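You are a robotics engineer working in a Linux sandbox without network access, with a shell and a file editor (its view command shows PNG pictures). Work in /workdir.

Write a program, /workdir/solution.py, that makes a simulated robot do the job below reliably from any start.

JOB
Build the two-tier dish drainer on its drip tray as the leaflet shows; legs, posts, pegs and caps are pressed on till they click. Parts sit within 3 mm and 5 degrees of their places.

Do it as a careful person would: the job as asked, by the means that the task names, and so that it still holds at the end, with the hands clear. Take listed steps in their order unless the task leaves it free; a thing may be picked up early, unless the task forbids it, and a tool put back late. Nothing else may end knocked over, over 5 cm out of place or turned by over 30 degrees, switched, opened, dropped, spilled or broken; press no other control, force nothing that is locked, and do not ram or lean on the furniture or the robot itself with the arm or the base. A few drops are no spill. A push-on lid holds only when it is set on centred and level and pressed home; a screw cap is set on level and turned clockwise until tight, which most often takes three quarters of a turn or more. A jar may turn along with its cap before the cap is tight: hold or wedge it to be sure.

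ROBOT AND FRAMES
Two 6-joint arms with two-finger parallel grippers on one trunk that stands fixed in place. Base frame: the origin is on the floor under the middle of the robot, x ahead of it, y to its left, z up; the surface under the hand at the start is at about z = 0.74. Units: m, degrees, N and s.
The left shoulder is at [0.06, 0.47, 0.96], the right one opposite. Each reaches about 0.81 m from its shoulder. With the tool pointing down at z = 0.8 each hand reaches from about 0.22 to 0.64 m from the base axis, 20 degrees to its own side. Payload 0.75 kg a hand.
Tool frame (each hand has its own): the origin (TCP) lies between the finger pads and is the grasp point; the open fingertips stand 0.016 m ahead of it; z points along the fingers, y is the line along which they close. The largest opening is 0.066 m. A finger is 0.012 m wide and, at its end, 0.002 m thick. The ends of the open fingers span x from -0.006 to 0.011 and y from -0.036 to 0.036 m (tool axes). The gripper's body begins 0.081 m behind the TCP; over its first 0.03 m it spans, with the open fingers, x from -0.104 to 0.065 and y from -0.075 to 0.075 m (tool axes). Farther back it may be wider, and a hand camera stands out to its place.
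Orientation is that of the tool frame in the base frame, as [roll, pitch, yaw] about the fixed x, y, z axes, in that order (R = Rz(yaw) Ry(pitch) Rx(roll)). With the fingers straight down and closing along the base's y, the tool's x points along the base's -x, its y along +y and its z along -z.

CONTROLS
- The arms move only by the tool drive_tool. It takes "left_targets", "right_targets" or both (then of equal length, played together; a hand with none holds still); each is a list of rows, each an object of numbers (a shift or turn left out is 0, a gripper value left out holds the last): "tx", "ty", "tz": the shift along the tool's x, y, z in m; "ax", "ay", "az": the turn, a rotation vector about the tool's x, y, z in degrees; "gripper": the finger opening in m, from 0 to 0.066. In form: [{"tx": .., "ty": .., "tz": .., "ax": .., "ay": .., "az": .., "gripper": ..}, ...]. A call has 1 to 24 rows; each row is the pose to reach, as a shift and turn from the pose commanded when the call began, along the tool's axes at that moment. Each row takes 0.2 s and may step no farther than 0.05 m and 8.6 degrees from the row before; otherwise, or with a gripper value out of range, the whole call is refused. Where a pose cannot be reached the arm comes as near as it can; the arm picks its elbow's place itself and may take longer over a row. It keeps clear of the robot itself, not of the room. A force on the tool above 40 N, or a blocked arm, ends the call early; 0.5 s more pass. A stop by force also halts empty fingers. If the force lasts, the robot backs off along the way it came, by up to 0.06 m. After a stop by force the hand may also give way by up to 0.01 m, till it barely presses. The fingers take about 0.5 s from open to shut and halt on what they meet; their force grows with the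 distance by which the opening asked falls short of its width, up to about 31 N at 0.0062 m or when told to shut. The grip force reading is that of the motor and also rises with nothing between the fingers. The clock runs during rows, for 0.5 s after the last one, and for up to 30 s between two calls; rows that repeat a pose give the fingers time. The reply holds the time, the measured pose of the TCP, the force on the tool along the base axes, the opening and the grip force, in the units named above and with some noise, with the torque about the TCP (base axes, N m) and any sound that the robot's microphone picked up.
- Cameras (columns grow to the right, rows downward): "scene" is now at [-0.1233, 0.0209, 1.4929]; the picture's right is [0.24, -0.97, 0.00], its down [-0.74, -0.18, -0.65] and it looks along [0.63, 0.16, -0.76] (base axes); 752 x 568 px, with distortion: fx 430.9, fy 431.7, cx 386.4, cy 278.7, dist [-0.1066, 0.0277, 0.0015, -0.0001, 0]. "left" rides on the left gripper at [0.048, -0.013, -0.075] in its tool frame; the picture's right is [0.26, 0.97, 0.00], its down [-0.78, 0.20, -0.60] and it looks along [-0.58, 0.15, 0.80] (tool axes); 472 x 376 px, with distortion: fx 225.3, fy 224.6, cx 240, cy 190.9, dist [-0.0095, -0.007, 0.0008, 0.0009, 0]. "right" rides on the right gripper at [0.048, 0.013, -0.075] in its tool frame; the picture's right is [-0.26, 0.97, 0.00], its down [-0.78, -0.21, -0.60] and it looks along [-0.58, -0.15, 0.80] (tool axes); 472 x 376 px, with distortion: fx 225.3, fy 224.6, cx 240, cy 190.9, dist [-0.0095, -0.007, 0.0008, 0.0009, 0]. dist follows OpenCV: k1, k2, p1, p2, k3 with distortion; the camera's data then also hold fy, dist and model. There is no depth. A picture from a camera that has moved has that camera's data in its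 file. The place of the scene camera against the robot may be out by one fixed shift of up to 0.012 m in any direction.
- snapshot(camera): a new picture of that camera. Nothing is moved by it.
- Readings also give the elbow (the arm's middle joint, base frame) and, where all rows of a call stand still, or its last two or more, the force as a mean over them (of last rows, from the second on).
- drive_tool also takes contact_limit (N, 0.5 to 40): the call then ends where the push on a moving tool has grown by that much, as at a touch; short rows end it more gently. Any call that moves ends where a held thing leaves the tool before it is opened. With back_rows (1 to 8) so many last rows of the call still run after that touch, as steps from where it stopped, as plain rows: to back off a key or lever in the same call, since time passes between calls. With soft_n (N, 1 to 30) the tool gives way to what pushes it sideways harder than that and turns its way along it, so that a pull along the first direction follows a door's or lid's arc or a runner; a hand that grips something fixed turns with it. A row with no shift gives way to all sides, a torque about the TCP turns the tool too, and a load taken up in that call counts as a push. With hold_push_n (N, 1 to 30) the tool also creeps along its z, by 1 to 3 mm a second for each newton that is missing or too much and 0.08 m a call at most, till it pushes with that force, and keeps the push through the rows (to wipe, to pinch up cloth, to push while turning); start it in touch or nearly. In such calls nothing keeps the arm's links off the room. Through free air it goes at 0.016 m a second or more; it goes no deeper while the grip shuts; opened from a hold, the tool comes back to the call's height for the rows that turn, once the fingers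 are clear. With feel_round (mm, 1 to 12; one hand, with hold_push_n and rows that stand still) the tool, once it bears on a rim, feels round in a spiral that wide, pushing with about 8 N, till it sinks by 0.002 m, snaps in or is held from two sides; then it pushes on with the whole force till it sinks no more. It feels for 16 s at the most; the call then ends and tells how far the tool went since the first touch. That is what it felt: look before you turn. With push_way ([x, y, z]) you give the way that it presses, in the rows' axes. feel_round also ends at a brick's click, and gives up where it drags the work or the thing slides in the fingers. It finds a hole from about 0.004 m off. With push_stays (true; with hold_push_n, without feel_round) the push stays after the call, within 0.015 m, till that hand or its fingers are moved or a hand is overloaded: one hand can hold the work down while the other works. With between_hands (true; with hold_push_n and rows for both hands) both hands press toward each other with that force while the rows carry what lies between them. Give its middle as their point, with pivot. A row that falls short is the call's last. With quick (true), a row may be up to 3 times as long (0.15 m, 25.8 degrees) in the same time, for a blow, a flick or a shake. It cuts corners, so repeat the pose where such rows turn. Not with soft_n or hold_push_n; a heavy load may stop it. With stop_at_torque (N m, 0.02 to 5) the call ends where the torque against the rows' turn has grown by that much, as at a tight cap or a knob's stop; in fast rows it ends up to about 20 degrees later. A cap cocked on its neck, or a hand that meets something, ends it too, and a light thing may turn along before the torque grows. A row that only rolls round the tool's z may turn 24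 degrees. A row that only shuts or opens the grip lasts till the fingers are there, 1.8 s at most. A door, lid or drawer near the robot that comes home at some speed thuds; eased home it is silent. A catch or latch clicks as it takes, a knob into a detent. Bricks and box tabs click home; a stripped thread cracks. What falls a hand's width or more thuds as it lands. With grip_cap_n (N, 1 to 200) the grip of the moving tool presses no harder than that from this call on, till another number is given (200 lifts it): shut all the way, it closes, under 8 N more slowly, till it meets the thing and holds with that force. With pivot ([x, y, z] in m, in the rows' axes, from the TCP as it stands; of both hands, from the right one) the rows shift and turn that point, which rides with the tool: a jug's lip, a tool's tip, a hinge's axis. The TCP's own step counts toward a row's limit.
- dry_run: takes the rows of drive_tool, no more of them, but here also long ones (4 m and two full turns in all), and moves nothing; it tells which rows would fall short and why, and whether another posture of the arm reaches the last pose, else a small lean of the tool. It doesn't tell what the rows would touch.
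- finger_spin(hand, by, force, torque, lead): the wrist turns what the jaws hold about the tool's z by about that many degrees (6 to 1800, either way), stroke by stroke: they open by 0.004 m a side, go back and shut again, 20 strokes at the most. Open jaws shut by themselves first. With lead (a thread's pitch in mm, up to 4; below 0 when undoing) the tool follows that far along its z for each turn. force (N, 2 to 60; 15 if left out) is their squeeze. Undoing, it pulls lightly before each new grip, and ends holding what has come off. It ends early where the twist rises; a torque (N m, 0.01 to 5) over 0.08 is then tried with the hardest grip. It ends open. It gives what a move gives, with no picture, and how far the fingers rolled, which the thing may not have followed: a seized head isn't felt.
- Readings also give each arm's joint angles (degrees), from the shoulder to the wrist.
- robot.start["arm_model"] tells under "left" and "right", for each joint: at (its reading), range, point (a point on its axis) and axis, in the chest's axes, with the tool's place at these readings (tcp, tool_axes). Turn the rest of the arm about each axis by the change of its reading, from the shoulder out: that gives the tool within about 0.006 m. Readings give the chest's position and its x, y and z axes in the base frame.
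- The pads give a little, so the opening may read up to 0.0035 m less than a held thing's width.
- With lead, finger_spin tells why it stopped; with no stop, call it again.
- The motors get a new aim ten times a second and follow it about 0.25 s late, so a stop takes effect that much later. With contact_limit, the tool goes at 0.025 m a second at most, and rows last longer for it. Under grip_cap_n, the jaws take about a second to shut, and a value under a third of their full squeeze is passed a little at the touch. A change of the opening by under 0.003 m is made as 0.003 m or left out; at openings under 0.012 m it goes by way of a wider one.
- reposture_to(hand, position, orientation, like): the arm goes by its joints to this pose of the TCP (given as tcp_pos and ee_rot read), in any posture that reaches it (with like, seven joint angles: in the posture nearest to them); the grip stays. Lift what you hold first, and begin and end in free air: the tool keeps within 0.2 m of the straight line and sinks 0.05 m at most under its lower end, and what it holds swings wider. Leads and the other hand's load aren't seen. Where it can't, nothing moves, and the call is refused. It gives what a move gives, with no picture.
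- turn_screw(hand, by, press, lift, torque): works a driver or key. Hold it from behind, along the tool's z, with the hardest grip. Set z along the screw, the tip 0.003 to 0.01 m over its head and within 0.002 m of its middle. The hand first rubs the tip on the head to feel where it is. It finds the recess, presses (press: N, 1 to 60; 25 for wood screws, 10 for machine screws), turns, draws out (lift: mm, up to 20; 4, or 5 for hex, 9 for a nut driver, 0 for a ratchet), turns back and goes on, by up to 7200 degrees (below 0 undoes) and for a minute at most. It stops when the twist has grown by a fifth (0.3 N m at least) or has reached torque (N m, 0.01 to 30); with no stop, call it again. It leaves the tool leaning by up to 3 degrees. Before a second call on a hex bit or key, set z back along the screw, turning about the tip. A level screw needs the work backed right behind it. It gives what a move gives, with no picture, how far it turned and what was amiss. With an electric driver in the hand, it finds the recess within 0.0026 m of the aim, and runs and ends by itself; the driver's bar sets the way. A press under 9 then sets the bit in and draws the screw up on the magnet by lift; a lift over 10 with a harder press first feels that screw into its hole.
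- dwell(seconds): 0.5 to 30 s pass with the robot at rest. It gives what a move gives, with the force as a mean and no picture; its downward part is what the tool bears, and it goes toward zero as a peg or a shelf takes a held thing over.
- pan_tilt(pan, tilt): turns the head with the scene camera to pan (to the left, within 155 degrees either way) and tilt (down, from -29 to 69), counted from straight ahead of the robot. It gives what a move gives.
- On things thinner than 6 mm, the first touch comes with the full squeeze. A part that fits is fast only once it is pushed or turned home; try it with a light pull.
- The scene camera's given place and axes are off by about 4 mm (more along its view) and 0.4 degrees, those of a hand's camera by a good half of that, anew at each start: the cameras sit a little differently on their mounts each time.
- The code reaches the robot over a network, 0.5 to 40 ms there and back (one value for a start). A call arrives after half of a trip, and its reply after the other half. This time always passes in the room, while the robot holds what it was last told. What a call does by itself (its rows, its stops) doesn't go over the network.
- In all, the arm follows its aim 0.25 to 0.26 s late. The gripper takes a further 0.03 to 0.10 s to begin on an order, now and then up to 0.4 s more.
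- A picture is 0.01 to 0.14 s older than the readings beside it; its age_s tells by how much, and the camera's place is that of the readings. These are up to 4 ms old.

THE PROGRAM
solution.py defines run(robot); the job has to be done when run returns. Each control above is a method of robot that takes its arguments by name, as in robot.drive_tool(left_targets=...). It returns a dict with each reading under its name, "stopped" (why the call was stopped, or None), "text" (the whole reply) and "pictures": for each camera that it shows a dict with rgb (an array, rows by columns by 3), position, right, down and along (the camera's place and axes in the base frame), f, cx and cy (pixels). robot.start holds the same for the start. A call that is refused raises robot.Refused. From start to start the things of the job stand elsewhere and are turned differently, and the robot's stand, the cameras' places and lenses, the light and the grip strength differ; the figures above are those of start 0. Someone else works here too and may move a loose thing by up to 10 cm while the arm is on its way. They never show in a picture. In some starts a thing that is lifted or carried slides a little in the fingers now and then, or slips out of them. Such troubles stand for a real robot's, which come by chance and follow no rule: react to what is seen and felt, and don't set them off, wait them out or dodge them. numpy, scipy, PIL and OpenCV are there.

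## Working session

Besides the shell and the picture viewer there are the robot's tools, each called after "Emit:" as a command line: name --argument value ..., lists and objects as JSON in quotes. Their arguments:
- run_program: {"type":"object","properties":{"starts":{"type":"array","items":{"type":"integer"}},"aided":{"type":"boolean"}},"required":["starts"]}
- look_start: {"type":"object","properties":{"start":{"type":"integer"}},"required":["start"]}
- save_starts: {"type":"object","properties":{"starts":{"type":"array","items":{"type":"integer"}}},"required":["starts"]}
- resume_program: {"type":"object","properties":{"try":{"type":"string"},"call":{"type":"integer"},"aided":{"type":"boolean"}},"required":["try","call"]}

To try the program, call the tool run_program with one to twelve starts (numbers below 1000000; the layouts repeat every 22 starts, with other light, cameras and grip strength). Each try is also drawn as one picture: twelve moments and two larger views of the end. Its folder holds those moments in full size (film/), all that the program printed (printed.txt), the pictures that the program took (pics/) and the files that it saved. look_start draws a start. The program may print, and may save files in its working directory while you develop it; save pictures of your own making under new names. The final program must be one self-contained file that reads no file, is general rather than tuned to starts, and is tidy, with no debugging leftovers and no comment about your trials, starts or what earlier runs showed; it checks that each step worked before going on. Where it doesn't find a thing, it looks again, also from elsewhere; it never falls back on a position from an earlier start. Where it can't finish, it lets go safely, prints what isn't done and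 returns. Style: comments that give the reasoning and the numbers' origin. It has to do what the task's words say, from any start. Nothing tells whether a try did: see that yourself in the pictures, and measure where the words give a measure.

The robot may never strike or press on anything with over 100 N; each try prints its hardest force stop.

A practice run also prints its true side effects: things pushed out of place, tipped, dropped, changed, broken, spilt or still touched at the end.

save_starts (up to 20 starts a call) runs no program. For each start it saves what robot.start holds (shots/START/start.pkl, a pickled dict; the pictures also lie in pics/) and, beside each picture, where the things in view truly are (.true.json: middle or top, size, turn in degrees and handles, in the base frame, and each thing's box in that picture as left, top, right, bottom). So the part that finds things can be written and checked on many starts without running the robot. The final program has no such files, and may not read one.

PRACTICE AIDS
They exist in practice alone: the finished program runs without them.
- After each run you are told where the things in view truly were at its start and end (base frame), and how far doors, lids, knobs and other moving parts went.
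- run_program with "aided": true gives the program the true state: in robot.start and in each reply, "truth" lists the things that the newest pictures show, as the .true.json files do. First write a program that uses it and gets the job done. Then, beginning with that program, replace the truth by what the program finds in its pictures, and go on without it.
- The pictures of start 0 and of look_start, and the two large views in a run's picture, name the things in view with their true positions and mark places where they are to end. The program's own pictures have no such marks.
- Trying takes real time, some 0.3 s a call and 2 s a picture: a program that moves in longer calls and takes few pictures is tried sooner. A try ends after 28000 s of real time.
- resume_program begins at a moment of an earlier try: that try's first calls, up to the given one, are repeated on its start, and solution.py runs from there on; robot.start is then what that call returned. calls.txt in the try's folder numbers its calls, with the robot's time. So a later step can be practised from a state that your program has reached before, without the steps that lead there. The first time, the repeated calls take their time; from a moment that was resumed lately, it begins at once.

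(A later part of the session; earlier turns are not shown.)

```bash
cd /workdir && ls src dev && wc -l src/* && cat src/k_hands.py
```

```text
dev:
__pycache__
base.py
build.py
caplooks.pkl
conf.json
dims.py
e.py
e_peg.py
e_settle.py
edit.py
ends.py
exp1.py
exp2.py
exp3.py
fitfinger.py
fitfinger2.py
harness.py
lg.sh
lib.py
models0.py
models1.py
models2.py
mont.py
old_j_hands.py
old_k_job.py
resume.txt
solution_dev.py
solution_v1.py
st.py
t1.py
t10.py
t11.py
t12.py
t13.py
t14.py
t15.py
t16.py
t17.py
t18.py
t18b.py
t19.py
t2.py
t20.py
t21.py
t22.py
t22b.py
t23.py
t24.py
t25.py
t26.py
t27.py
t28.py
t29.py
t3.py
t30.py
t31.py
t32.py
t33.py
t4.py
t40.py
t41.py
t42.py
t43.py
t44.py
t45.py
t46.py
t47.py
t48.py
t49.py
t5.py
t50.py
t51.py
t52.py
t53.py
t54.py
t55.py
t56.py
t6.py
t60.py
t61.py
t62.py
t63.py
t7.py
t70.py
t71.py
t72.py
t73.py
t74.py
t8.py
t9.py
truthw.py

src:
0_header.py
a_geometry.py
b_shapes.py
c_vision.py
d_arm.py
e_calibration.py
f_world.py
g_grasps.py
h_search.py
i_plans.py
j_eyes.py
k_hands.py
l_job.py
    15 src/0_header.py
   113 src/a_geometry.py
   200 src/b_shapes.py
   201 src/c_vision.py
   294 src/d_arm.py
    65 src/e_calibration.py
   137 src/f_world.py
   127 src/g_grasps.py
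   327 src/h_search.py
   141 src/i_plans.py
   255 src/j_eyes.py
   300 src/k_hands.py
   183 src/l_job.py
  2358 total
# ---------------------------------------------------------------- handling

ENTERED = ENTRY - 5 * MM   # a part this low is past the chamfers
SUNK = 4.5 * MM            # at the click a part is measured 3.5 mm over its seat at most
TIPPED = 8 * DEG           # no part that is on its spigot leans so much


class Hands(Eyes):
    """Takes parts, puts them down and fits them."""

    def best_tool(self, arm, world, tools, width, pressing=False):
        costs = np.minimum(*(rate(arm, world, tools, width, pressing, give) + 8 * give for give in (0, 1)))
        costs += np.nan_to_num(np.abs(arm.joints(tools) - arm.q).max(1)) / 400
        if not np.isfinite(costs.min()):
            raise Trouble(f"the {arm.name} hand has no room")
        return tools[np.argmin(costs)]

    def has_room(self, arm, tool, pressing):
        """Whether the hand still fits at this pose. Each degree that a load swivels moves its body by 2 mm."""
        return np.isfinite(rate(arm, self.world, tool[None], arm.opening + 1 * MM, pressing, give=1.7)[0])

    def clear_of(self, arm, tool, thing):
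        """The tool raised until the fingertips are well above the thing."""
        return arm.raised(tool, max(apply(thing.pose, thing.shape.corners)[:, 2].max() + 0.03 - tool[2, 3], HOVER))

    def close_on(self, arm, thing, grasp, width):
        """Looks at a thing from above, and closes the fingers at the best of these poses in its frame."""
        for look in range(4):
            tool = self.best_tool(arm, self.world.without(thing), thing.pose @ grasp, width)
            above = self.clear_of(arm, tool, thing)
            off = to_six(inv(above) @ arm.tool)
            if look and length(off[:3]) < 8 * MM and length(off[3:]) < 6 * DEG:
                break
            self.travel(arm, arm.joints(above), min(width + CLEAR, WIDE))
            self.see_loose(arm, thing)
        arm.settle(shifted(above, -0.008 * UP), 1.4 * MM)
        self.loose.remove(thing)   # if anything goes wrong from here on, it has to be found anew
        arm.slide(tool)
        if arm.settle(tool, 1.6 * MM) > 5 * MM:
            raise Trouble(f"the {arm.name} hand does not get down to the {thing.kind}")
        arm.grip(0)
        return tool

    def take(self, arm, thing, k):
        grasps = GRASPS[thing.kind]
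        width = grasps.widths[k]
        tool = self.close_on(arm, thing, grasps.poses[k], width)
        if not max(width - 6 * MM, width / 2) < arm.opening < width + 4 * MM:
            self.let_go(arm, thing, width)
            raise Trouble(f"the fingers did not close on the {thing.kind} as they should")
        # The jaws have squared and centred the part; along them it lies as it lay.
        off = (apply(inv(arm.tool) @ tool, PAD) - PAD) * (1, 0, 1)
        arm.load, arm.source = Thing(thing.kind, shifted(inv(tool) @ thing.pose, off)), thing.pose
        if not is_round(thing.kind):
            self.level_load(arm)
        arm.slide(arm.raised(arm.tool, HOVER))
        self.check_load(arm, arm.look())

    def level_load(self, arm):
        """Levels a fallen tier about its highest corner.

        Lifted at about 12 degrees, it would jam on a spigot between its slats and take the tray along.
        One that is much steeper hangs between the posts, and has to come out as it is.
        """
        T = arm.tool @ arm.load.pose
        top = max(apply(T, SLEEVES), key=lambda point: point[2])
        tools = between(arm.tool, pose(top, swing(T[:3, 2], UP)) @ shifted(arm.tool, -top), (0.25, 0.5, 0.75, 1))
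        tools = tools[np.cumprod(np.isfinite(rate(arm, self.world, tools, arm.opening, give=1))) > 0]
        if 5 < angle(T[:3, 2], UP) < 22 and len(tools):
            arm.slide(tools[-1], pace=0.1)

    def check_load(self, arm, view):
        if not self.see_load(arm, view):
            raise Trouble(f"the {arm.load.kind} is not seen in the fingers")

    def let_go(self, arm, thing, width):
        arm.load = None
        arm.grip(min(width + CLEAR, WIDE))
        arm.slide(self.clear_of(arm, arm.tool, thing))

    def twist(self, thing, arm, tools, width):
        """Turns a lying thing where it lies; it has to be found anew afterwards."""
        self.close_on(arm, thing, tools[:1], width)
        if arm.opening < GRASPS[thing.kind].widths[0] + 4 * MM:
            arm.slide(shifted(thing.pose @ tools[1], 1 * MM * UP))
        self.let_go(arm, thing, arm.opening + CLEAR)

    def bring_over(self, arm, T, pressing=False):
        """Carries the load to above pose T; returns the tool's pose for the load at T, and a picture."""
        for _ in range(3):
            held = arm.load.pose
            tools = T @ GRASPS[arm.load.kind].spins @ inv(held)
            tool = self.best_tool(arm, self.world, tools, arm.opening + 1 * MM, pressing)
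            self.travel(arm, arm.joints(shifted(tool, HOVER * UP)))
            view = arm.look()
            self.see_load(arm, view)
            if angle(held[:3, 2], arm.load.pose[:3, 2]) < 7 and self.has_room(arm, self.aligned(arm, T, tool), pressing):
                return tool, view
        raise Trouble(f"the {arm.load.kind} keeps turning in the fingers")

    def aligned(self, arm, T, near):
        """The tool's pose, nearest to `near`, that has the load at T."""
        load = arm.load.pose
        if is_round(arm.load.kind):
            R = swing(near[:3, :3] @ load[:3, 2], T[:3, 2]) @ near[:3, :3]
            return pose(T[:3, 3] - R @ load[:3, 3], R)
        return min(T @ GRASPS[arm.load.kind].spins @ inv(load), key=lambda tool: length(to_six(inv(near) @ tool)[3:]))

    def put_down(self, arm, T):
        """Rests the load on the table."""
        tool = self.aligned(arm, T, self.bring_over(arm, T)[0])
        if over_table(tool[None], arm.opening + CLEAR)[0] < -4 * MM:
            raise Trouble(f"the {arm.load.kind} has shifted in the fingers")
        arm.slide(shifted(tool, 5 * MM * UP))
        arm.settle(shifted(tool, 4 * MM * UP), 2 * MM)
        arm.slide(tool, pace=0.12, push=-1.5 * UP)
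        self.loose.append(Thing(arm.load.kind, shifted(T, (arm.tool[:3, 3] - tool[:3, 3]) * (1, 1, 0)), lead=0.4))
        self.let_go(arm, self.loose[-1], arm.opening + 1 * MM)

    def put_away(self, arm):
        """Finds a place for the load as it is held now, one from which it is easy to take again."""
        self.see_load(arm, arm.look())
        kind, world, width = arm.load.kind, self.world, arm.opening + 1 * MM
        tools = GRASPS[kind].spins @ inv(arm.load.pose)
        places = [(cost + rate(arm, None, T @ tools, width).min(), T) for cost, T in free_places(world, kind)]
        rated = [(cost + rate(arm, world, T @ tools, width).min() + holds(self.arms, world, kind, T).min(), T)
                 for cost, T in sorted(places, key=lambda p: p[0])[:20]]
        # However oddly it hangs in the fingers, with these pointing down it can be let go just over the table.
        rated += [(1e3 + cost + rate(arm, world, (T @ inv(arm.load.pose))[None], width, give=1)[0], T)
                  for cost, T in free_places(world, kind, turn("z", [-45, 45]) @ DOWN @ arm.load.pose[:3, :3])]
        self.put_down(arm, min(rated + [(1e4, arm.source)], key=lambda r: r[0])[1])

    # ---- fitting

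    def hover(self, arm, T, near, height, within):
        """Holds the load upright at this height over pose T; returns the tool's pose for the load at T."""
        tool = self.aligned(arm, T, near)
        if over_table(tool[None], arm.opening)[0] < -6.5 * MM:   # the hand would bear on the table, not on the part
            raise Trouble(f"the {arm.load.kind} has turned too far in the fingers")
        if arm.tool[2, 3] > tool[2, 3] + height + 8 * MM:
            arm.slide(shifted(tool, height * UP))
        arm.settle(shifted(tool, height * UP), within, apply(inv(tool), T[:3, 3]))
        return tool

    def line_up(self, arm, seat):
        """Holds the load just over its spigots or ring; returns the seat's pose and the tool's for it."""
        pressed = arm.load.kind in PRESSED
        tool, first = self.bring_over(arm, self.calibration.tray @ seat, pressed)
        tray = self.calibration.tray
        for view, height, within in ((first, ENTRY + 6 * MM, 2 * MM), (None, ENTRY + 3 * MM, 0.9 * MM)):
            view = view or arm.look()
            self.check_load(arm, view)
            if pressed and length(apply(inv(arm.load.pose), PAD)[:2]) > 6 * MM:
                raise Trouble(f"the {arm.load.kind} has slid too far in the fingers to be pressed")
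            fit = self.see_drainer(arm, view)
            if fit.good:
                tray = view.pose @ fit.pose   # as this hand sees it here, which takes out the last errors
            elif fit.count > 150:
                raise Trouble("the drainer is not where it was")
            tool = self.hover(arm, tray @ seat, tool, height, within)
        return tray @ seat, tool

    def height(self, arm, T):
        """How far the load is above pose T; a tier by its highest corner, which is at most twice its middle's height."""
        off = inv(T) @ arm.tool @ arm.load.pose
        if is_round(arm.load.kind):
            return off[2, 3]
        return min(apply(off, SLEEVES)[:, 2].max(), 2 * off[2, 3])

    def lean(self, arm):
        """Where the top of a round load leans to (radians)."""
        return (arm.tool @ arm.load.pose)[:3, 2] * (1, 1, 0) * is_round(arm.load.kind)

    def push(self, arm, T, tool, force):
        """Pushes the load toward T. Aimed only a little ahead, the hand is not pulled sideways by the part."""
        ahead = arm.tool[2, 3] - np.clip(self.height(arm, T), 0, 4 * MM)
        arm.slide(shifted(tool, (ahead - tool[2, 3]) * UP), pace=0.15, push=-force * UP)
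        if not arm.clicked:
            self.see_load(arm, arm.look())

    def lower(self, arm, T, tool):
        """Lowers the load till it bears; returns how high over T it then is."""
        arm.slide(shifted(tool, (ENTRY - 4 * MM) * UP), pace=0.12)
        for force in (2, 3.5, 6, 9):
            self.push(arm, T, tool, force)
            height = 0 if arm.clicked else self.height(arm, T)
            # A long sleeve that has begun to go on may bind. What stands on top would only tip over.
            binds = arm.load.kind in ("leg", "post", "peg") and height < ENTRY - 3 * MM
            if height < ENTERED or length(self.lean(arm)) > TIPPED or force > 2 and not binds:
                break
        return height

    def feed(self, arm, T, tool):
        """Gets the load onto its spigots; returns the tool's pose for which it went on, or None.

        The chamfers catch it from about 1.7 mm off, or hold it the higher the farther it is off. So it is
        tried round about the place where it sank deepest; inward first, since a blocked hand drifts outward.
        """
        ways = level(heading(arm.origin - T[:3, 3]) + np.array([0, 120, 240, 180, 60, 300]))
        place, deepest, turns = T, (ENTRY - 0.5 * MM, T), 0
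        for tries in range(9):
            if tries:
                self.see_load(arm, arm.look())
                place = shifted(deepest[1], 2 * MM * ways[turns % 6])
                tool = self.hover(arm, place, tool, ENTRY + 4 * MM, 1.1 * MM)
            height = self.lower(arm, T, tool)
            if height < ENTERED:
                return tool
            if height < deepest[0] - 0.5 * MM:
                deepest = height, place
            elif tries:
                turns += 1
            arm.slide(shifted(tool, (ENTRY + 5 * MM) * UP), pace=0.12)
            if angle((tool @ arm.load.pose)[:3, 2], UP) * DEG > TIPPED:
                break
        return None

    def press(self, arm, T, tool):
        """Pushes harder and harder till the load clicks, and tells whether it did; tiers and cup are only set on."""
        pressed = arm.load.kind in PRESSED
        for force in (3, 3, 6, 9, 12, 16, 20, 25, 30) if pressed else (2, 3.5, 5):
            if arm.clicked if pressed else self.height(arm, T) < 1 * MM:
                break
            lean = self.lean(arm)
            if length(lean) > TIPPED or arm.force[2] > 30:   # it is not on its spigot, or something else takes the push
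                break
            # A part can turn between the pads, and stays as it leans when it clicks: the hand sets it upright.
            if pressed and length(lean) > 1.2 * DEG:
                tool = shifted(tool, -0.8 * lean * max(apply(inv(arm.load.pose), PAD)[2] - 6 * MM, 0))
            elif pressed and force == 3:
                continue
            self.push(arm, T, tool, force)
        arm.follow([arm.q], push=0 * UP)
        return arm.clicked or not pressed

    def press_again(self, arm, T):
        """Presses a load that is down but has not clicked once more, in a fresh grip; tells whether it is home.

        The fingers may have slid onto the seat and borne the push themselves. Or the click came between two
        calls, when nothing is heard, and a pull would take the drainer apart. Parts click by 21 N, so one
        that stays down and upright under the whole push a second time has clicked.
        """
        if arm.sound == "pop" or self.height(arm, T) > SUNK:
            return False
        kind, width, pad = arm.load.kind, arm.opening, apply(arm.tool, PAD)
        firm = GRASPS[kind].points[np.isfinite(GRASPS[kind].pressing)]
        tool = shifted(arm.tool, min(apply(T, firm * MM) - pad, key=length))
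        arm.load = None
        arm.grip(width + CLEAR)
        arm.settle(tool, 1.2 * MM)
        arm.grip(0)
        arm.load = Thing(kind, inv(arm.tool) @ T)
        self.check_load(arm, arm.look())
        return self.press(arm, T, self.aligned(arm, T, tool)) or (
            arm.sound is None and self.height(arm, T) < SUNK and length(self.lean(arm)) < TIPPED)

    def set_home(self, arm, seat):
        """One go at getting the load home; returns the seat's pose if it did, else None."""
        kind, (T, tool) = arm.load.kind, self.line_up(arm, seat)
        arm.sound = None
        try:
            entered = self.feed(arm, T, tool)
            if entered is not None and (self.press(arm, T, entered) or self.press_again(arm, T)):
                return T
        except Trouble:
            if arm.clicked:   # it is home for all that
                arm.load = None
                self.built.append(Thing(kind, seat))
            elif arm.load is None:   # most likely it stands loose on its spigots
                self.loose.append(Thing(kind, T))
            raise
        arm.slide(arm.raised(tool, HOVER), pace=0.12)
        return None

    def fit_on(self, arm, seat):
        """Sets the load on its seat, presses it home and checks how it sits."""
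        kind, T = arm.load.kind, self.set_home(arm, seat)
        T = self.set_home(arm, seat) if T is None else T
        if T is None:
            raise Trouble(f"the {kind} does not go home")
        self.built.append(Thing(kind, seat))
        self.calibration.loosen_tray(0.4 * MM, 0.1)   # the tray may have given way a little
        self.let_go(arm, Thing(kind, T), arm.opening + 1 * MM)
        self.check_seat(arm)

    def check_seat(self, arm):
        """Measures the last part against the drainer; one that is gone or sits badly counts as loose again."""
        view, part = arm.look(), self.built.pop()
        thing = Thing(part.kind, self.calibration.tray @ part.pose)
        fit = view.fit([(part.shape, np.eye(4))], inv(view.pose) @ thing.pose,
                       spread_of((1.5 * MM, 1.5 * MM, 5 * MM), 2), blockers(view, self.drainer))
        seen = Thing(part.kind, view.pose @ fit.pose)
        if fit.share < 0.3 and fit.count > 30:
            raise Trouble(f"the {part.kind} has not stayed on its seat")
        # One sleeve on top of its spigot, or the cup on its ring, is 12 mm too high.
        raised = apply(inv(thing.pose) @ seen.pose, part.shape.corners * (1, 1, 0))[:, 2].max() > 5 * MM
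        if arm.sound == "pop" if part.kind in PRESSED else raised:
            self.loose.append(seen)
            raise Trouble(f"the {part.kind} does not sit right")
        self.built.append(part)
```

```bash
cd /workdir && cat src/d_arm.py src/l_job.py src/0_header.py
```

```text
# ---------------------------------------------------------------- the arms
# Joints in degrees: waist, shoulder, elbow, forearm roll, wrist pitch, wrist roll. The left arm's
# waist and rolls read mirrored; here both arms count alike. Lengths and ranges are arm_model's.

UPPER_ARM, FOREARM, HAND = np.array([0.06, 0.0, 0.3]), 0.3, 0.1997
JOINT_LOW = np.array([-110, -60, 15, -168, 17, -168])   # elbow and wrist are singular when straight
JOINT_HIGH = np.array([110, 70, 160, 168, 108, 168])  # bent further, the gripper nears the forearm
JOINT_GIVE = np.array([3, 0.4, 3, 3, 3, 3])           # what is left beyond these; the shoulder's limit is its stop
STIFFNESS = np.array([43, 190, 230, 78, 110, 10]) * DEG   # N m per degree, from pressing on the table
SCATTER = np.repeat([0.4 * MM, 0.18 * DEG], 3)            # by which the tool ends otherwise when a move is repeated
DOWN = np.diag([-1.0, 1.0, -1.0])
WIDE = 0.066
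# The hand cameras on their tools as the pictures' data give them: shift (mm), rotation vector (degrees).
CAMERA_MOUNT = {"left": (47.8, -12.6, -74.7, -31.14, -23.98, 72.43), "right": (47.8, 12.6, -74.3, -25.68, -33.38, 100.8)}


def chain(q):
    """Elbow, wrist and tool pose for joints q, counted from the shoulder."""
    upper = turn("z", q[..., 0]) @ turn("y", q[..., 1])
    fore = upper @ turn("y", q[..., 2] - 90)
    R = fore @ turn("x", q[..., 3]) @ turn("y", q[..., 4]) @ turn("x", q[..., 5]) @ turn("y", 90)
    elbow = upper @ UPPER_ARM
    wrist = elbow + FOREARM * fore[..., 0]
    return elbow, wrist, pose(wrist + HAND * R[..., 2], R)


def joints_for(T):
    """Joints (elbow up, wrist pitch positive) for tool poses counted from the shoulder; nan if too far."""
    wrist = T[..., :3, 3] - HAND * T[..., :3, 2]
    far, upper = length(wrist), length(UPPER_ARM)
    rise = np.arcsin(wrist[..., 2] / far) / DEG
    with np.errstate(invalid="ignore"):
        a = np.arccos((upper ** 2 + far ** 2 - FOREARM ** 2) / (2 * upper * far)) / DEG
        b = np.arccos((FOREARM ** 2 + far ** 2 - upper ** 2) / (2 * FOREARM * far)) / DEG
    shoulder = np.arctan2(UPPER_ARM[2], UPPER_ARM[0]) / DEG - rise - a
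    M = turn("y", rise - b) @ turn("z", -heading(wrist)) @ T[..., :3, :3] @ turn("y", -90)
    return np.stack([heading(wrist), shoulder, 90 - shoulder - rise + b,
                     np.arctan2(M[..., 1, 0], -M[..., 2, 0]) / DEG, np.arccos(np.clip(M[..., 0, 0], -1, 1)) / DEG,
                     np.arctan2(M[..., 0, 1], M[..., 0, 2]) / DEG], -1)


def jacobian(q):
    """Shift of the TCP and turn of the tool (base axes, columns) per radian of each joint."""
    here, moved = chain(q)[2], chain(q + 1e-3 * np.eye(6))[2]
    return np.c_[moved[:, :3, 3] - here[:3, 3],
                 Rotation.from_matrix(moved[:, :3, :3] @ here[:3, :3].T).as_rotvec()].T / (1e-3 * DEG)


def gravity_load(q):
    """Rough torque (N m) of the arm's weight on each joint: 9, 5 and 9 N at elbow, wrist and gripper."""
    elbow, wrist, tool = chain(q + 1e-3 * np.vstack([np.zeros(6), np.eye(6)]))
    energy = 9 * elbow[:, 2] + 14 * wrist[:, 2] + 9 * 0.08 * tool[:, 2, 2]
    return (energy[0] - energy[1:]) / (1e-3 * DEG)


def finger_pieces():
    """One finger as convex pieces (tool axes, y from its pad), fitted to its outline in pictures."""
    wedge = [(10.4, 0, 15.3), (0, 0, 16.8), (10.4, 2.2, 15.3), (0, 2.2, 16.8), (-22, 21.5, -36), (15.6, 22.3, -21),
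             (14, 5, -37), (-27, 7.7, -60)]
    knuckle = [(20 + 9 * x, y, -49.7 + 9 * z) for x, z, _ in level(np.arange(0, 360, 30)) for y in (7.5, 26.1)]
    root = [(24, 7.5, -52), (24, 27, -52), (28, 7.5, -80), (28, 27, -80), (-27, 8, -60), (-27, 8, -80),
            (-27, 27, -80), (-22, 27, -45), (14, 5, -37)]
    return [np.array(piece) * MM for piece in (wedge, knuckle, root)]


def body_pieces():
    """The gripper's rail, its motor and wrist, the hand camera, and the box on its bracket opposite."""
    rail = np.vstack([grid((-35, 35), (-45, 45), (-81, -100)), grid((-20, 20), (-75, 75), (-81, -100))])
    box = [(x, y, z) for x, z in ((-102, -96), (-63, -113), (-112, -117), (-73, -135)) for y in (-21, 21)]
    return [np.array(piece) * MM for piece in (
        rail, grid((-35, 25), (-32, 32), (-100, -225)), grid((43, 65), (-24, 24), (-73, -97)), box)]


FINGER, BODY = finger_pieces(), body_pieces()
FINGER_SKIN = np.vstack([skin(FINGER[:1], 6 * MM), skin(FINGER[1:], 16 * MM)])
BODY_SKIN = np.vstack([skin(BODY[:2], 24 * MM), skin(BODY[2:], 18 * MM)])


def both_fingers(points, opening):
    return [(points + (0, opening / 2, 0)) * (1, side, 1) for side in (1, -1)]


class Trouble(Exception):
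    """A step did not go as planned; the work is looked over and planned anew."""


class Arm:
    """One arm. `q` and `tool` are where it truly is, as far as the calibration knows."""

    def __init__(self, robot, name):
        self.robot, self.name = robot, name
        self.side = 1 if name == "left" else -1
        self.mirror = np.array([-self.side, 1, 1, -self.side, 1, -self.side])
        self.shoulder = np.array([0.06, 0.47 * self.side, 0.96])
        # What the calibration finds: joint offsets, the camera's place on the hand, the shoulder's shift.
        self.errors = np.zeros(15)
        self.take_in(robot.start)
        self.mount = from_six(np.array(CAMERA_MOUNT[name]) * np.repeat([MM, DEG], 3))
        self.aim = None      # the commanded joints; unknown at first and after a stop
        self.unsure = True   # whether that is a guess
        self.load = None     # the part in the fingers
        self.source = None   # where that was taken from
        self.sound = None    # the last that was heard of a part's catch: it snaps as it takes, and pops as it gives
        self.mishaps = defaultdict(float)   # for each kind of part, what its grasps cost more for having failed
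        self.looks = self.views = 0   # pictures taken, and those of them that served to calibrate
        # A joint comes to rest at aim + a + b load - way (c + d |load|), in degrees; learnt while moving.
        self.lag = np.array([[0, 0, 0.26, 0], [0, 0.13, 0.12, 0.07], [0, 0.12, 0.33, 0.03],
                             [0, 0.2, 0.1, 0], [0, 0.2, 0.05, 0], [0, 0, 0.15, 0]])
        self.lag_spread = np.diag(np.tile([0.1, 0.04, 0.1, 0.03], 6)) ** 2

    def take_in(self, reply):
        self.reply = reply
        self.opening, self.force = reply[self.name + "_opening"], np.array(reply[self.name + "_contact_force"])
        # The joints read to 0.1 degrees only; the pose, read to 0.1 mm, refines them.
        q = np.delete(reply[self.name + "_joint angles"], 2) * self.mirror
        R = Rotation.from_euler("xyz", reply[self.name + "_ee_rot"], degrees=True).as_matrix()
        T = chain(q)[2]
        off = np.r_[reply[self.name + "_tcp_pos"] - self.shoulder - T[:3, 3],
                    Rotation.from_matrix(R @ T[:3, :3].T).as_rotvec()]
        weight = np.repeat([1 / (0.15 * MM), 1 / (0.05 * DEG)], 3)
        slope = weight[:, None] * jacobian(q) * DEG
        self.reading = q + np.linalg.solve(slope.T @ slope + np.eye(6) / 0.1 ** 2, slope.T @ (weight * off))

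    @property
    def q(self):
        return self.reading + self.errors[:6]

    @property
    def clicked(self):
        return self.sound == "snap"

    @property
    def origin(self):
        return self.shoulder + self.errors[12:]

    @property
    def tool(self):
        return self.tool_at(self.q)

    @property
    def eye(self):
        """The hand camera in the tool's frame."""
        return self.mount @ from_six(self.errors[6:12])

    @property
    def camera(self):
        return self.tool @ self.eye

    def tool_at(self, q):
        return shifted(chain(q)[2], self.origin)

    def joints(self, T):
        return joints_for(shifted(T, -self.origin))

    def room(self, q, give=0):
        """Degrees to the nearest limit of a joint; negative or nan where the pose cannot be taken."""
        read = q - self.errors[:6]
        return (np.minimum(read - JOINT_LOW, JOINT_HIGH - read) + give * JOINT_GIVE).min(-1)

    def hulls(self):
        """The corners of convex bodies that hold the whole arm."""
        elbow, wrist, tool = chain(self.q)
        joints, cube = np.array([-0.15 * UP, 0 * UP, elbow, wrist]) + self.origin, grid(*[(-0.06, 0.06)] * 3)
        hand = np.vstack(BODY + both_fingers(np.vstack(FINGER), self.opening))
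        if self.load is not None:
            hand = np.vstack([hand, apply(self.load.pose, self.load.shape.corners)])
        return [np.vstack([a + cube, b + cube]) for a, b in zip(joints, joints[1:])] + [
            (apply(self.tool, hand)[:, None] + cube / 5).reshape(-1, 3)]

    def lag_terms(self, q, way):
        load = gravity_load(q)
        return np.c_[np.ones(6), load, -way, -way * np.abs(load)]

    def send(self, aims, opening=None):
        """Drives through these commanded joints, one row each."""
        for first in range(0, len(aims), 24):
            batch = np.array(aims[first:first + 24])
            steps = to_six(inv(chain(self.aim)[2]) @ chain(batch)[2]) / np.repeat([1, DEG], 3)
            rows = [dict(zip(("tx", "ty", "tz", "ax", "ay", "az"), map(float, step))) for step in steps]
            if opening is not None:
                rows = [dict(row, gripper=float(opening)) for row in rows]
            held = self.opening
            self.take_in(self.robot.drive_tool(**{self.name + "_targets": rows}))
            self.aim = batch[-1]
            heard = " ".join(line for line in self.reply["text"].splitlines() if line.startswith("heard"))
            self.sound = [self.sound, *re.findall("snap|pop", heard.replace("click", "snap"))][-1]
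            stopped = self.reply["stopped"] or "out of reach" in self.reply["text"] and "out of reach"
            if stopped:
                self.aim = None
            if self.load is not None and (self.opening < 0.5 * held or "left the tool" in str(stopped)):
                lost, self.load = self.load, None
                raise Trouble(f"the {lost.kind} slipped out of the {self.name} hand")
            if stopped:
                raise Trouble(f"the {self.name} arm stopped: {stopped}")

    def follow(self, waypoints, opening=None, pace=1.0, push=None):
        """Goes through these true joints, at this share of the top speed.

        Each joint is aimed beyond its goal by its sag and friction. push: a force (base axes)
        that the tool is to exert at the last waypoint; the joints' springs are wound up for it.
        """
        before = at = self.reading
        aims, way = [], np.zeros(6)
        for goal in np.array(waypoints) - self.errors[:6]:
            before = np.where(np.abs(goal - at) > 0.12, at, before)   # where each joint last set out from
            way, at = np.clip((goal - before) / 0.12, -1, 1), goal
            aims.append(goal - (self.lag_terms(goal, way) * self.lag).sum(1))
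        if push is not None:
            wound = jacobian(at)[:3].T @ push / STIFFNESS
            aims[-1] = at + wound - (self.lag_terms(at, np.clip(wound / 0.5, -1, 1)) * self.lag).sum(1)
        rows = [self.aim]
        for aim in aims:
            fine = chain(np.linspace(rows[-1], aim, 21))[2]
            steps = to_six(inv(fine[:-1]) @ fine[1:])
            # A row may be 0.05 m and 8.6 degrees long.
            count = 20 * max(length(steps[:, :3]).max() / 0.048, length(steps[:, 3:]).max() / (8.3 * DEG)) / pace
            rows += list(np.linspace(rows[-1], aim, int(count) + 2)[1:])
        self.send(rows[1:] + rows[-1:] * 2, opening)   # two still rows let the joints come to rest
        if push is None:
            self.learn(way, np.abs(self.reading - before))

    def learn(self, way, moved):
        """A Kalman step on the lag of those joints that slid up to their rest in free air."""
        terms = block_diag(*self.lag_terms(self.reading, way))
        # The rule holds only locally: after a long way, its constant part has to be learnt anew.
        self.lag_spread += np.diag(np.tile([0.02 ** 2 + 0.1 ** 2 * min(moved.max() / 20, 1), 0, 0, 0], 6))
        miss = self.reading - self.aim - terms @ self.lag.ravel()
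        # A joint that stuck tells something only if it should have slid.
        slid = (np.abs(way) == 1) & ((moved > 0.1) | (miss * way < 0))
        scatter = np.linalg.solve(jacobian(self.reading) * DEG, np.diag(SCATTER))[slid]
        terms, miss = terms[slid], miss[slid]
        trust = np.linalg.inv(terms @ self.lag_spread @ terms.T + scatter @ scatter.T + 0.05 ** 2 * np.eye(len(miss)))
        if miss @ trust @ miss < 50:
            gain = self.lag_spread @ terms.T @ trust
            self.lag += (gain @ miss).reshape(6, 4)
            self.lag_spread -= gain @ terms @ self.lag_spread

    def slide(self, T, pace=0.25, push=None, via=()):
        """Takes the tool straight to pose T."""
        count = int(length(T[:3, 3] - self.tool[:3, 3]) / 0.02) + 1
        waypoints = self.joints(np.array([*via, *between(self.tool, T, np.arange(1, count + 1) / count)]))
        if not (self.room(waypoints, 3) > 0).all():
            raise Trouble(f"the {self.name} arm cannot go straight on")
        self.follow(waypoints, None, pace, push)

    def settle(self, T, within=0.8 * MM, point=(0, 0, 0)):
        """Corrects until this point of the tool is about that near to its place; returns how far it is off.

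        In a stretched arm the tool's scatter is half a degree at the elbow, which shoulder and wrist
        make up for only if none of them sticks. So the hand is drawn in a little and comes anew.
        """
        inward = unit((self.origin - T[:3, 3]) * (1, 1, 0))
        aside = np.cross(UP, inward)
        for tries in range(6):
            off = apply(self.tool, point) - apply(T, point)
            twist = length(to_six(inv(T) @ self.tool)[3:]) / DEG
            if max(length(off * (1, 1, 0.5)) / within, twist / 0.7) < 1 + 0.15 * tries or tries == 5:
                return length(off)
            across = np.sign(off @ aside) * (abs(off @ aside) > 0.5 * MM)   # so that the waist slides too
            back = shifted(T, 2.5 * MM * (inward + UP) + 2 * MM * across * aside)
            self.slide(T, via=[back, back])

    def raised(self, T, by):
        """Pose T raised by so much, or by as much of it as the joints allow."""
        poses = shifted(T, np.linspace(0, by, 9)[:, None] * UP)
        return poses[int(np.cumprod(self.room(self.joints(poses[1:]), 1) > 0).sum())]

    def grip(self, opening):
        self.send([self.aim], opening)

    def look(self):
        """A picture of the hand camera, at its calibrated place and with the fingers masked."""
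        view = View(self.robot.snapshot(camera=self.name)["pictures"][self.name])
        view.pose = self.camera
        self.looks += 1
        for piece in FINGER:
            for finger in both_fingers(piece, self.opening):
                view.cover(apply(inv(self.eye), finger), 5)
        return view

    def resting_aim(self):
        return self.reading - (self.lag_terms(self.reading, np.zeros(6)) * self.lag).sum(1)

    def reset_aim(self):
        """Rows count from the commanded pose, which no reading tells; an absolute move makes it known."""
        aim = self.resting_aim()
        T = shifted(chain(aim)[2], self.shoulder)
        try:
            self.take_in(self.robot.reposture_to(
                hand=self.name, position=T[:3, 3].tolist(), like=np.insert(aim * self.mirror, 2, 0).tolist(),
                orientation=Rotation.from_matrix(T[:3, :3]).as_euler("xyz", degrees=True).tolist()))
            self.aim, self.unsure = aim, False
        except self.robot.Refused:   # too near to something; after a stop, the measured pose is the commanded one
            self.aim, self.unsure = self.reading, True
# ---------------------------------------------------------------- the job

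MOVES, TROUBLES = 12, 30   # so many moves without a part being fitted, or troubles in all, end the work


class Job(Hands):
    """Goes through the leaflet's steps, and decides what is moved where."""

    def __init__(self, robot):
        super().__init__(robot)
        self.prepared = set()   # the steps for which all that they would shut in has been fetched
        self.idle = 0           # moves since a part was last fitted

    def open_seats(self, kind):
        return [seat for seat in STEPS[kind] if not any(part.pose is seat for part in self.built)]

    def world_at(self, kind, filled=False):
        """The world as it will be when the step with this kind of part begins, or with its seats `filled`."""
        order = list(STEPS)
        earlier = order[:order.index(kind)]
        coming = [Thing(k, self.calibration.tray @ seat) for k in earlier + [kind] * filled for seat in self.open_seats(k)]
        return World([t for t in self.loose if t.kind not in earlier] + self.drainer + coming, self.clutter)

    def move(self, thing, moves, seat=None):
        """Makes the first of these moves; if it fails, grasps like that one cost more from then on."""
        arm, k, place = moves[0]
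        try:
            self.take(arm, thing, k)
            if place is None:
                self.fit_on(arm, seat)
                self.idle = 0
            else:
                self.put_down(arm, place)
        except Trouble:
            arm.mishaps[thing.kind] += 0.8 * GRASPS[thing.kind].like(k)
            self.troubled.add(thing.kind)
            raise
        return True

    def turn_toward(self, transfer):
        """Turns a lying thing that no hand can take as it lies."""
        twist = transfer.twist()
        if twist is not None:
            self.twist(transfer.thing, *twist)
            self.survey()
        return twist is not None

    def fetch_early(self, kind):
        """Frees a part that is out of reach, or a later one that the drainer would shut in; false if none."""
        for thing in self.loose:
            future, least = self.world_at(thing.kind), GRASPS[thing.kind].costs.min()
            later = Transfer(self.arms, future, thing).first.min()
            if later - least < AWKWARD:
                continue
            transfer = Transfer(self.arms, self.world, thing)
            moves = transfer.aside(future) if thing.kind != kind and transfer.first.min() < later - 0.5 else None
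            if moves:
                return self.move(thing, moves)
            if not np.isfinite(transfer.first.min()) and (
                    self.turn_toward(transfer) or thing.kind != kind and later == np.inf and self.make_room(thing)):
                return True
        self.prepared.add(kind)
        return False

    def fit_next(self, kind):
        """Takes a part of this kind to a seat, or one move on the way there; false if there is no way."""
        world, tray = self.world, self.calibration.tray
        # The far seats come first: the hands would have to reach them over the near parts.
        seats = sorted(self.open_seats(kind), key=lambda seat: -(tray @ seat)[0, 3])
        transfers = [Transfer(self.arms, world, thing) for thing in self.loose if thing.kind == kind]
        lasts = [holds(self.arms, world, kind, tray @ seat, kind in PRESSED) for seat in seats]
        costs = np.array([[min((t.first + last).min(), t.first.min() + last.min() + 2 * REGRASP, 1e3)
                           for t in transfers] for last in lasts]).reshape(len(seats), -1)
        for j, t in enumerate(transfers):   # so do the parts that the others would shut in
            later = Transfer(self.arms, self.world_at(kind, filled=True), t.thing).first.min()
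            costs[:, j] += np.arange(len(seats)) * (min(later, 20) - min(t.first.min(), 20))
        pairs = list(zip(*linear_sum_assignment(costs)))
        for i, j in pairs + [pair for pair in np.ndindex(costs.shape) if pair not in pairs]:
            moves = transfers[j].way(lasts[i])
            if moves:
                return self.move(transfers[j].thing, moves, seats[i])
        return False

    def make_room(self, thing, seat=None):
        """Moves aside one of the loose things that keep the hands from this one, or from its seat; false if none do."""
        def allows(world):
            if seat is not None:
                return np.isfinite(holds(self.arms, world, thing.kind, self.calibration.tray @ seat, thing.kind in PRESSED).min())
            transfer = Transfer(self.arms, world, thing)
            return np.isfinite(transfer.first.min()) or transfer.twist() is not None

        world, in_the_way = World(self.drainer, self.clutter), []
        if allows(self.world) or not allows(world):
            return False
        for other in self.loose:
            if allows(world.plus([other])):
                world = world.plus([other])
            else:
                in_the_way.append(other)
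        for other in in_the_way:
            moves = Transfer(self.arms, self.world, other).aside(self.world, lambda t: allows(world.plus([t])))
            if moves:
                return self.move(other, moves)
        return False

    def advance(self, kind):
        """Makes one move toward the step with this kind of part."""
        self.idle += 1
        known = len(self.loose)
        self.take_stock(Search(self.scene(0)))
        if len(self.loose) < known or not any(t.kind == kind for t in self.loose):
            self.survey()
            self.search_closely(8)
        blocked = [(t, seat) for t in self.loose if t.kind == kind for seat in [None] + self.open_seats(kind)]
        if not (kind not in self.prepared and self.fetch_early(kind) or self.fit_next(kind)
                or self.fetch_early(kind) or any(self.make_room(*pair) for pair in blocked)):
            self.loose, self.doubted = [t for t in self.loose if t.kind != kind], []   # they are to be found anew
            self.idle += 3
            raise Trouble(f"no {kind} can be brought to its seat")

    def draw_back(self, arm):
        """Lets go of what the fingers have closed on but not lifted, and rises clear of the work."""
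        if arm.aim is None:
            arm.reset_aim()
        if arm.load is None and arm.reply[arm.name + "_finger_force"] > 8:
            arm.grip(min(arm.opening + 2 * CLEAR, WIDE))
        if arm.tool[2, 3] < TABLE + 0.27:   # the finished drainer is 0.24 m high
            arm.slide(arm.raised(arm.tool, HOVER))
        if arm.unsure:
            arm.reset_aim()

    def recover(self):
        """From wherever the arms are: hands empty and out of the way, and everything found."""
        for arm in self.arms:
            self.draw_back(arm)
        self.survey()
        for arm in self.arms:
            if arm.load is not None:
                self.put_away(arm)
        if min(arm.views for arm in self.arms) < VIEWS:
            for arm in self.arms:
                self.calibrate(arm)
            self.loose = []   # with the scene camera calibrated too, everything is found better
            self.survey()
        self.search_closely(4)

    def undone(self):
        return {kind: len(self.open_seats(kind)) for kind in STEPS if self.open_seats(kind)}

    def build(self):
        self.recover()
        while self.undone() and self.idle < MOVES:
            self.advance(next(iter(self.undone())))

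    def leave(self, arm):
        """Takes a hand out of the way, empty."""
        self.draw_back(arm)
        if arm.load is not None:
            self.put_away(arm)
        self.park(arm)

    def work(self):
        persist(self.build, TROUBLES)
        for arm in sorted(self.arms, key=lambda arm: arm.load is not None):
            persist(lambda: self.leave(arm), 3)


def persist(action, tries):
    """Begins an action anew after each trouble. A fit or plan that fails in its numbers is one too."""
    for _ in range(tries):
        try:
            return action()
        except Exception as trouble:
            print(f"Looking the work over: {trouble}")


def run(robot):
    job = Job(robot)
    job.work()
    if job.undone():
        print("Not done: " + ", ".join(f"{count} x {kind}" for kind, count in job.undone().items()))
    else:
        print("The drainer is built: every part was seen on its seat, and legs, posts, pegs and caps were pressed home.")
"""Builds the two-tier dish drainer on its drip tray, in the leaflet's order.

The order is: four legs, plate tier, cutlery cup, four posts, glass tier, three pegs, four caps.

A spigot catches its socket only from about 1.7 mm off, while the arms' readings are wrong by
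millimetres and degrees. So everything is measured in pictures, by fitting the edges of the parts'
known shapes, and the tray serves as the target on which arms and cameras are calibrated.

For each part the program plans an arm and a grasp that reach both the part and its seat (by way of
a place on the table if none does), looks at the part from close by, takes it, measures how it is
held, lines it up with the drainer as the same picture shows it, presses it on till it clicks, and
looks at how it sits. Whenever a check fails, the hands are emptied and the table is looked over anew.

Units: metres, degrees and newtons, unless a comment says otherwise.
"""
```

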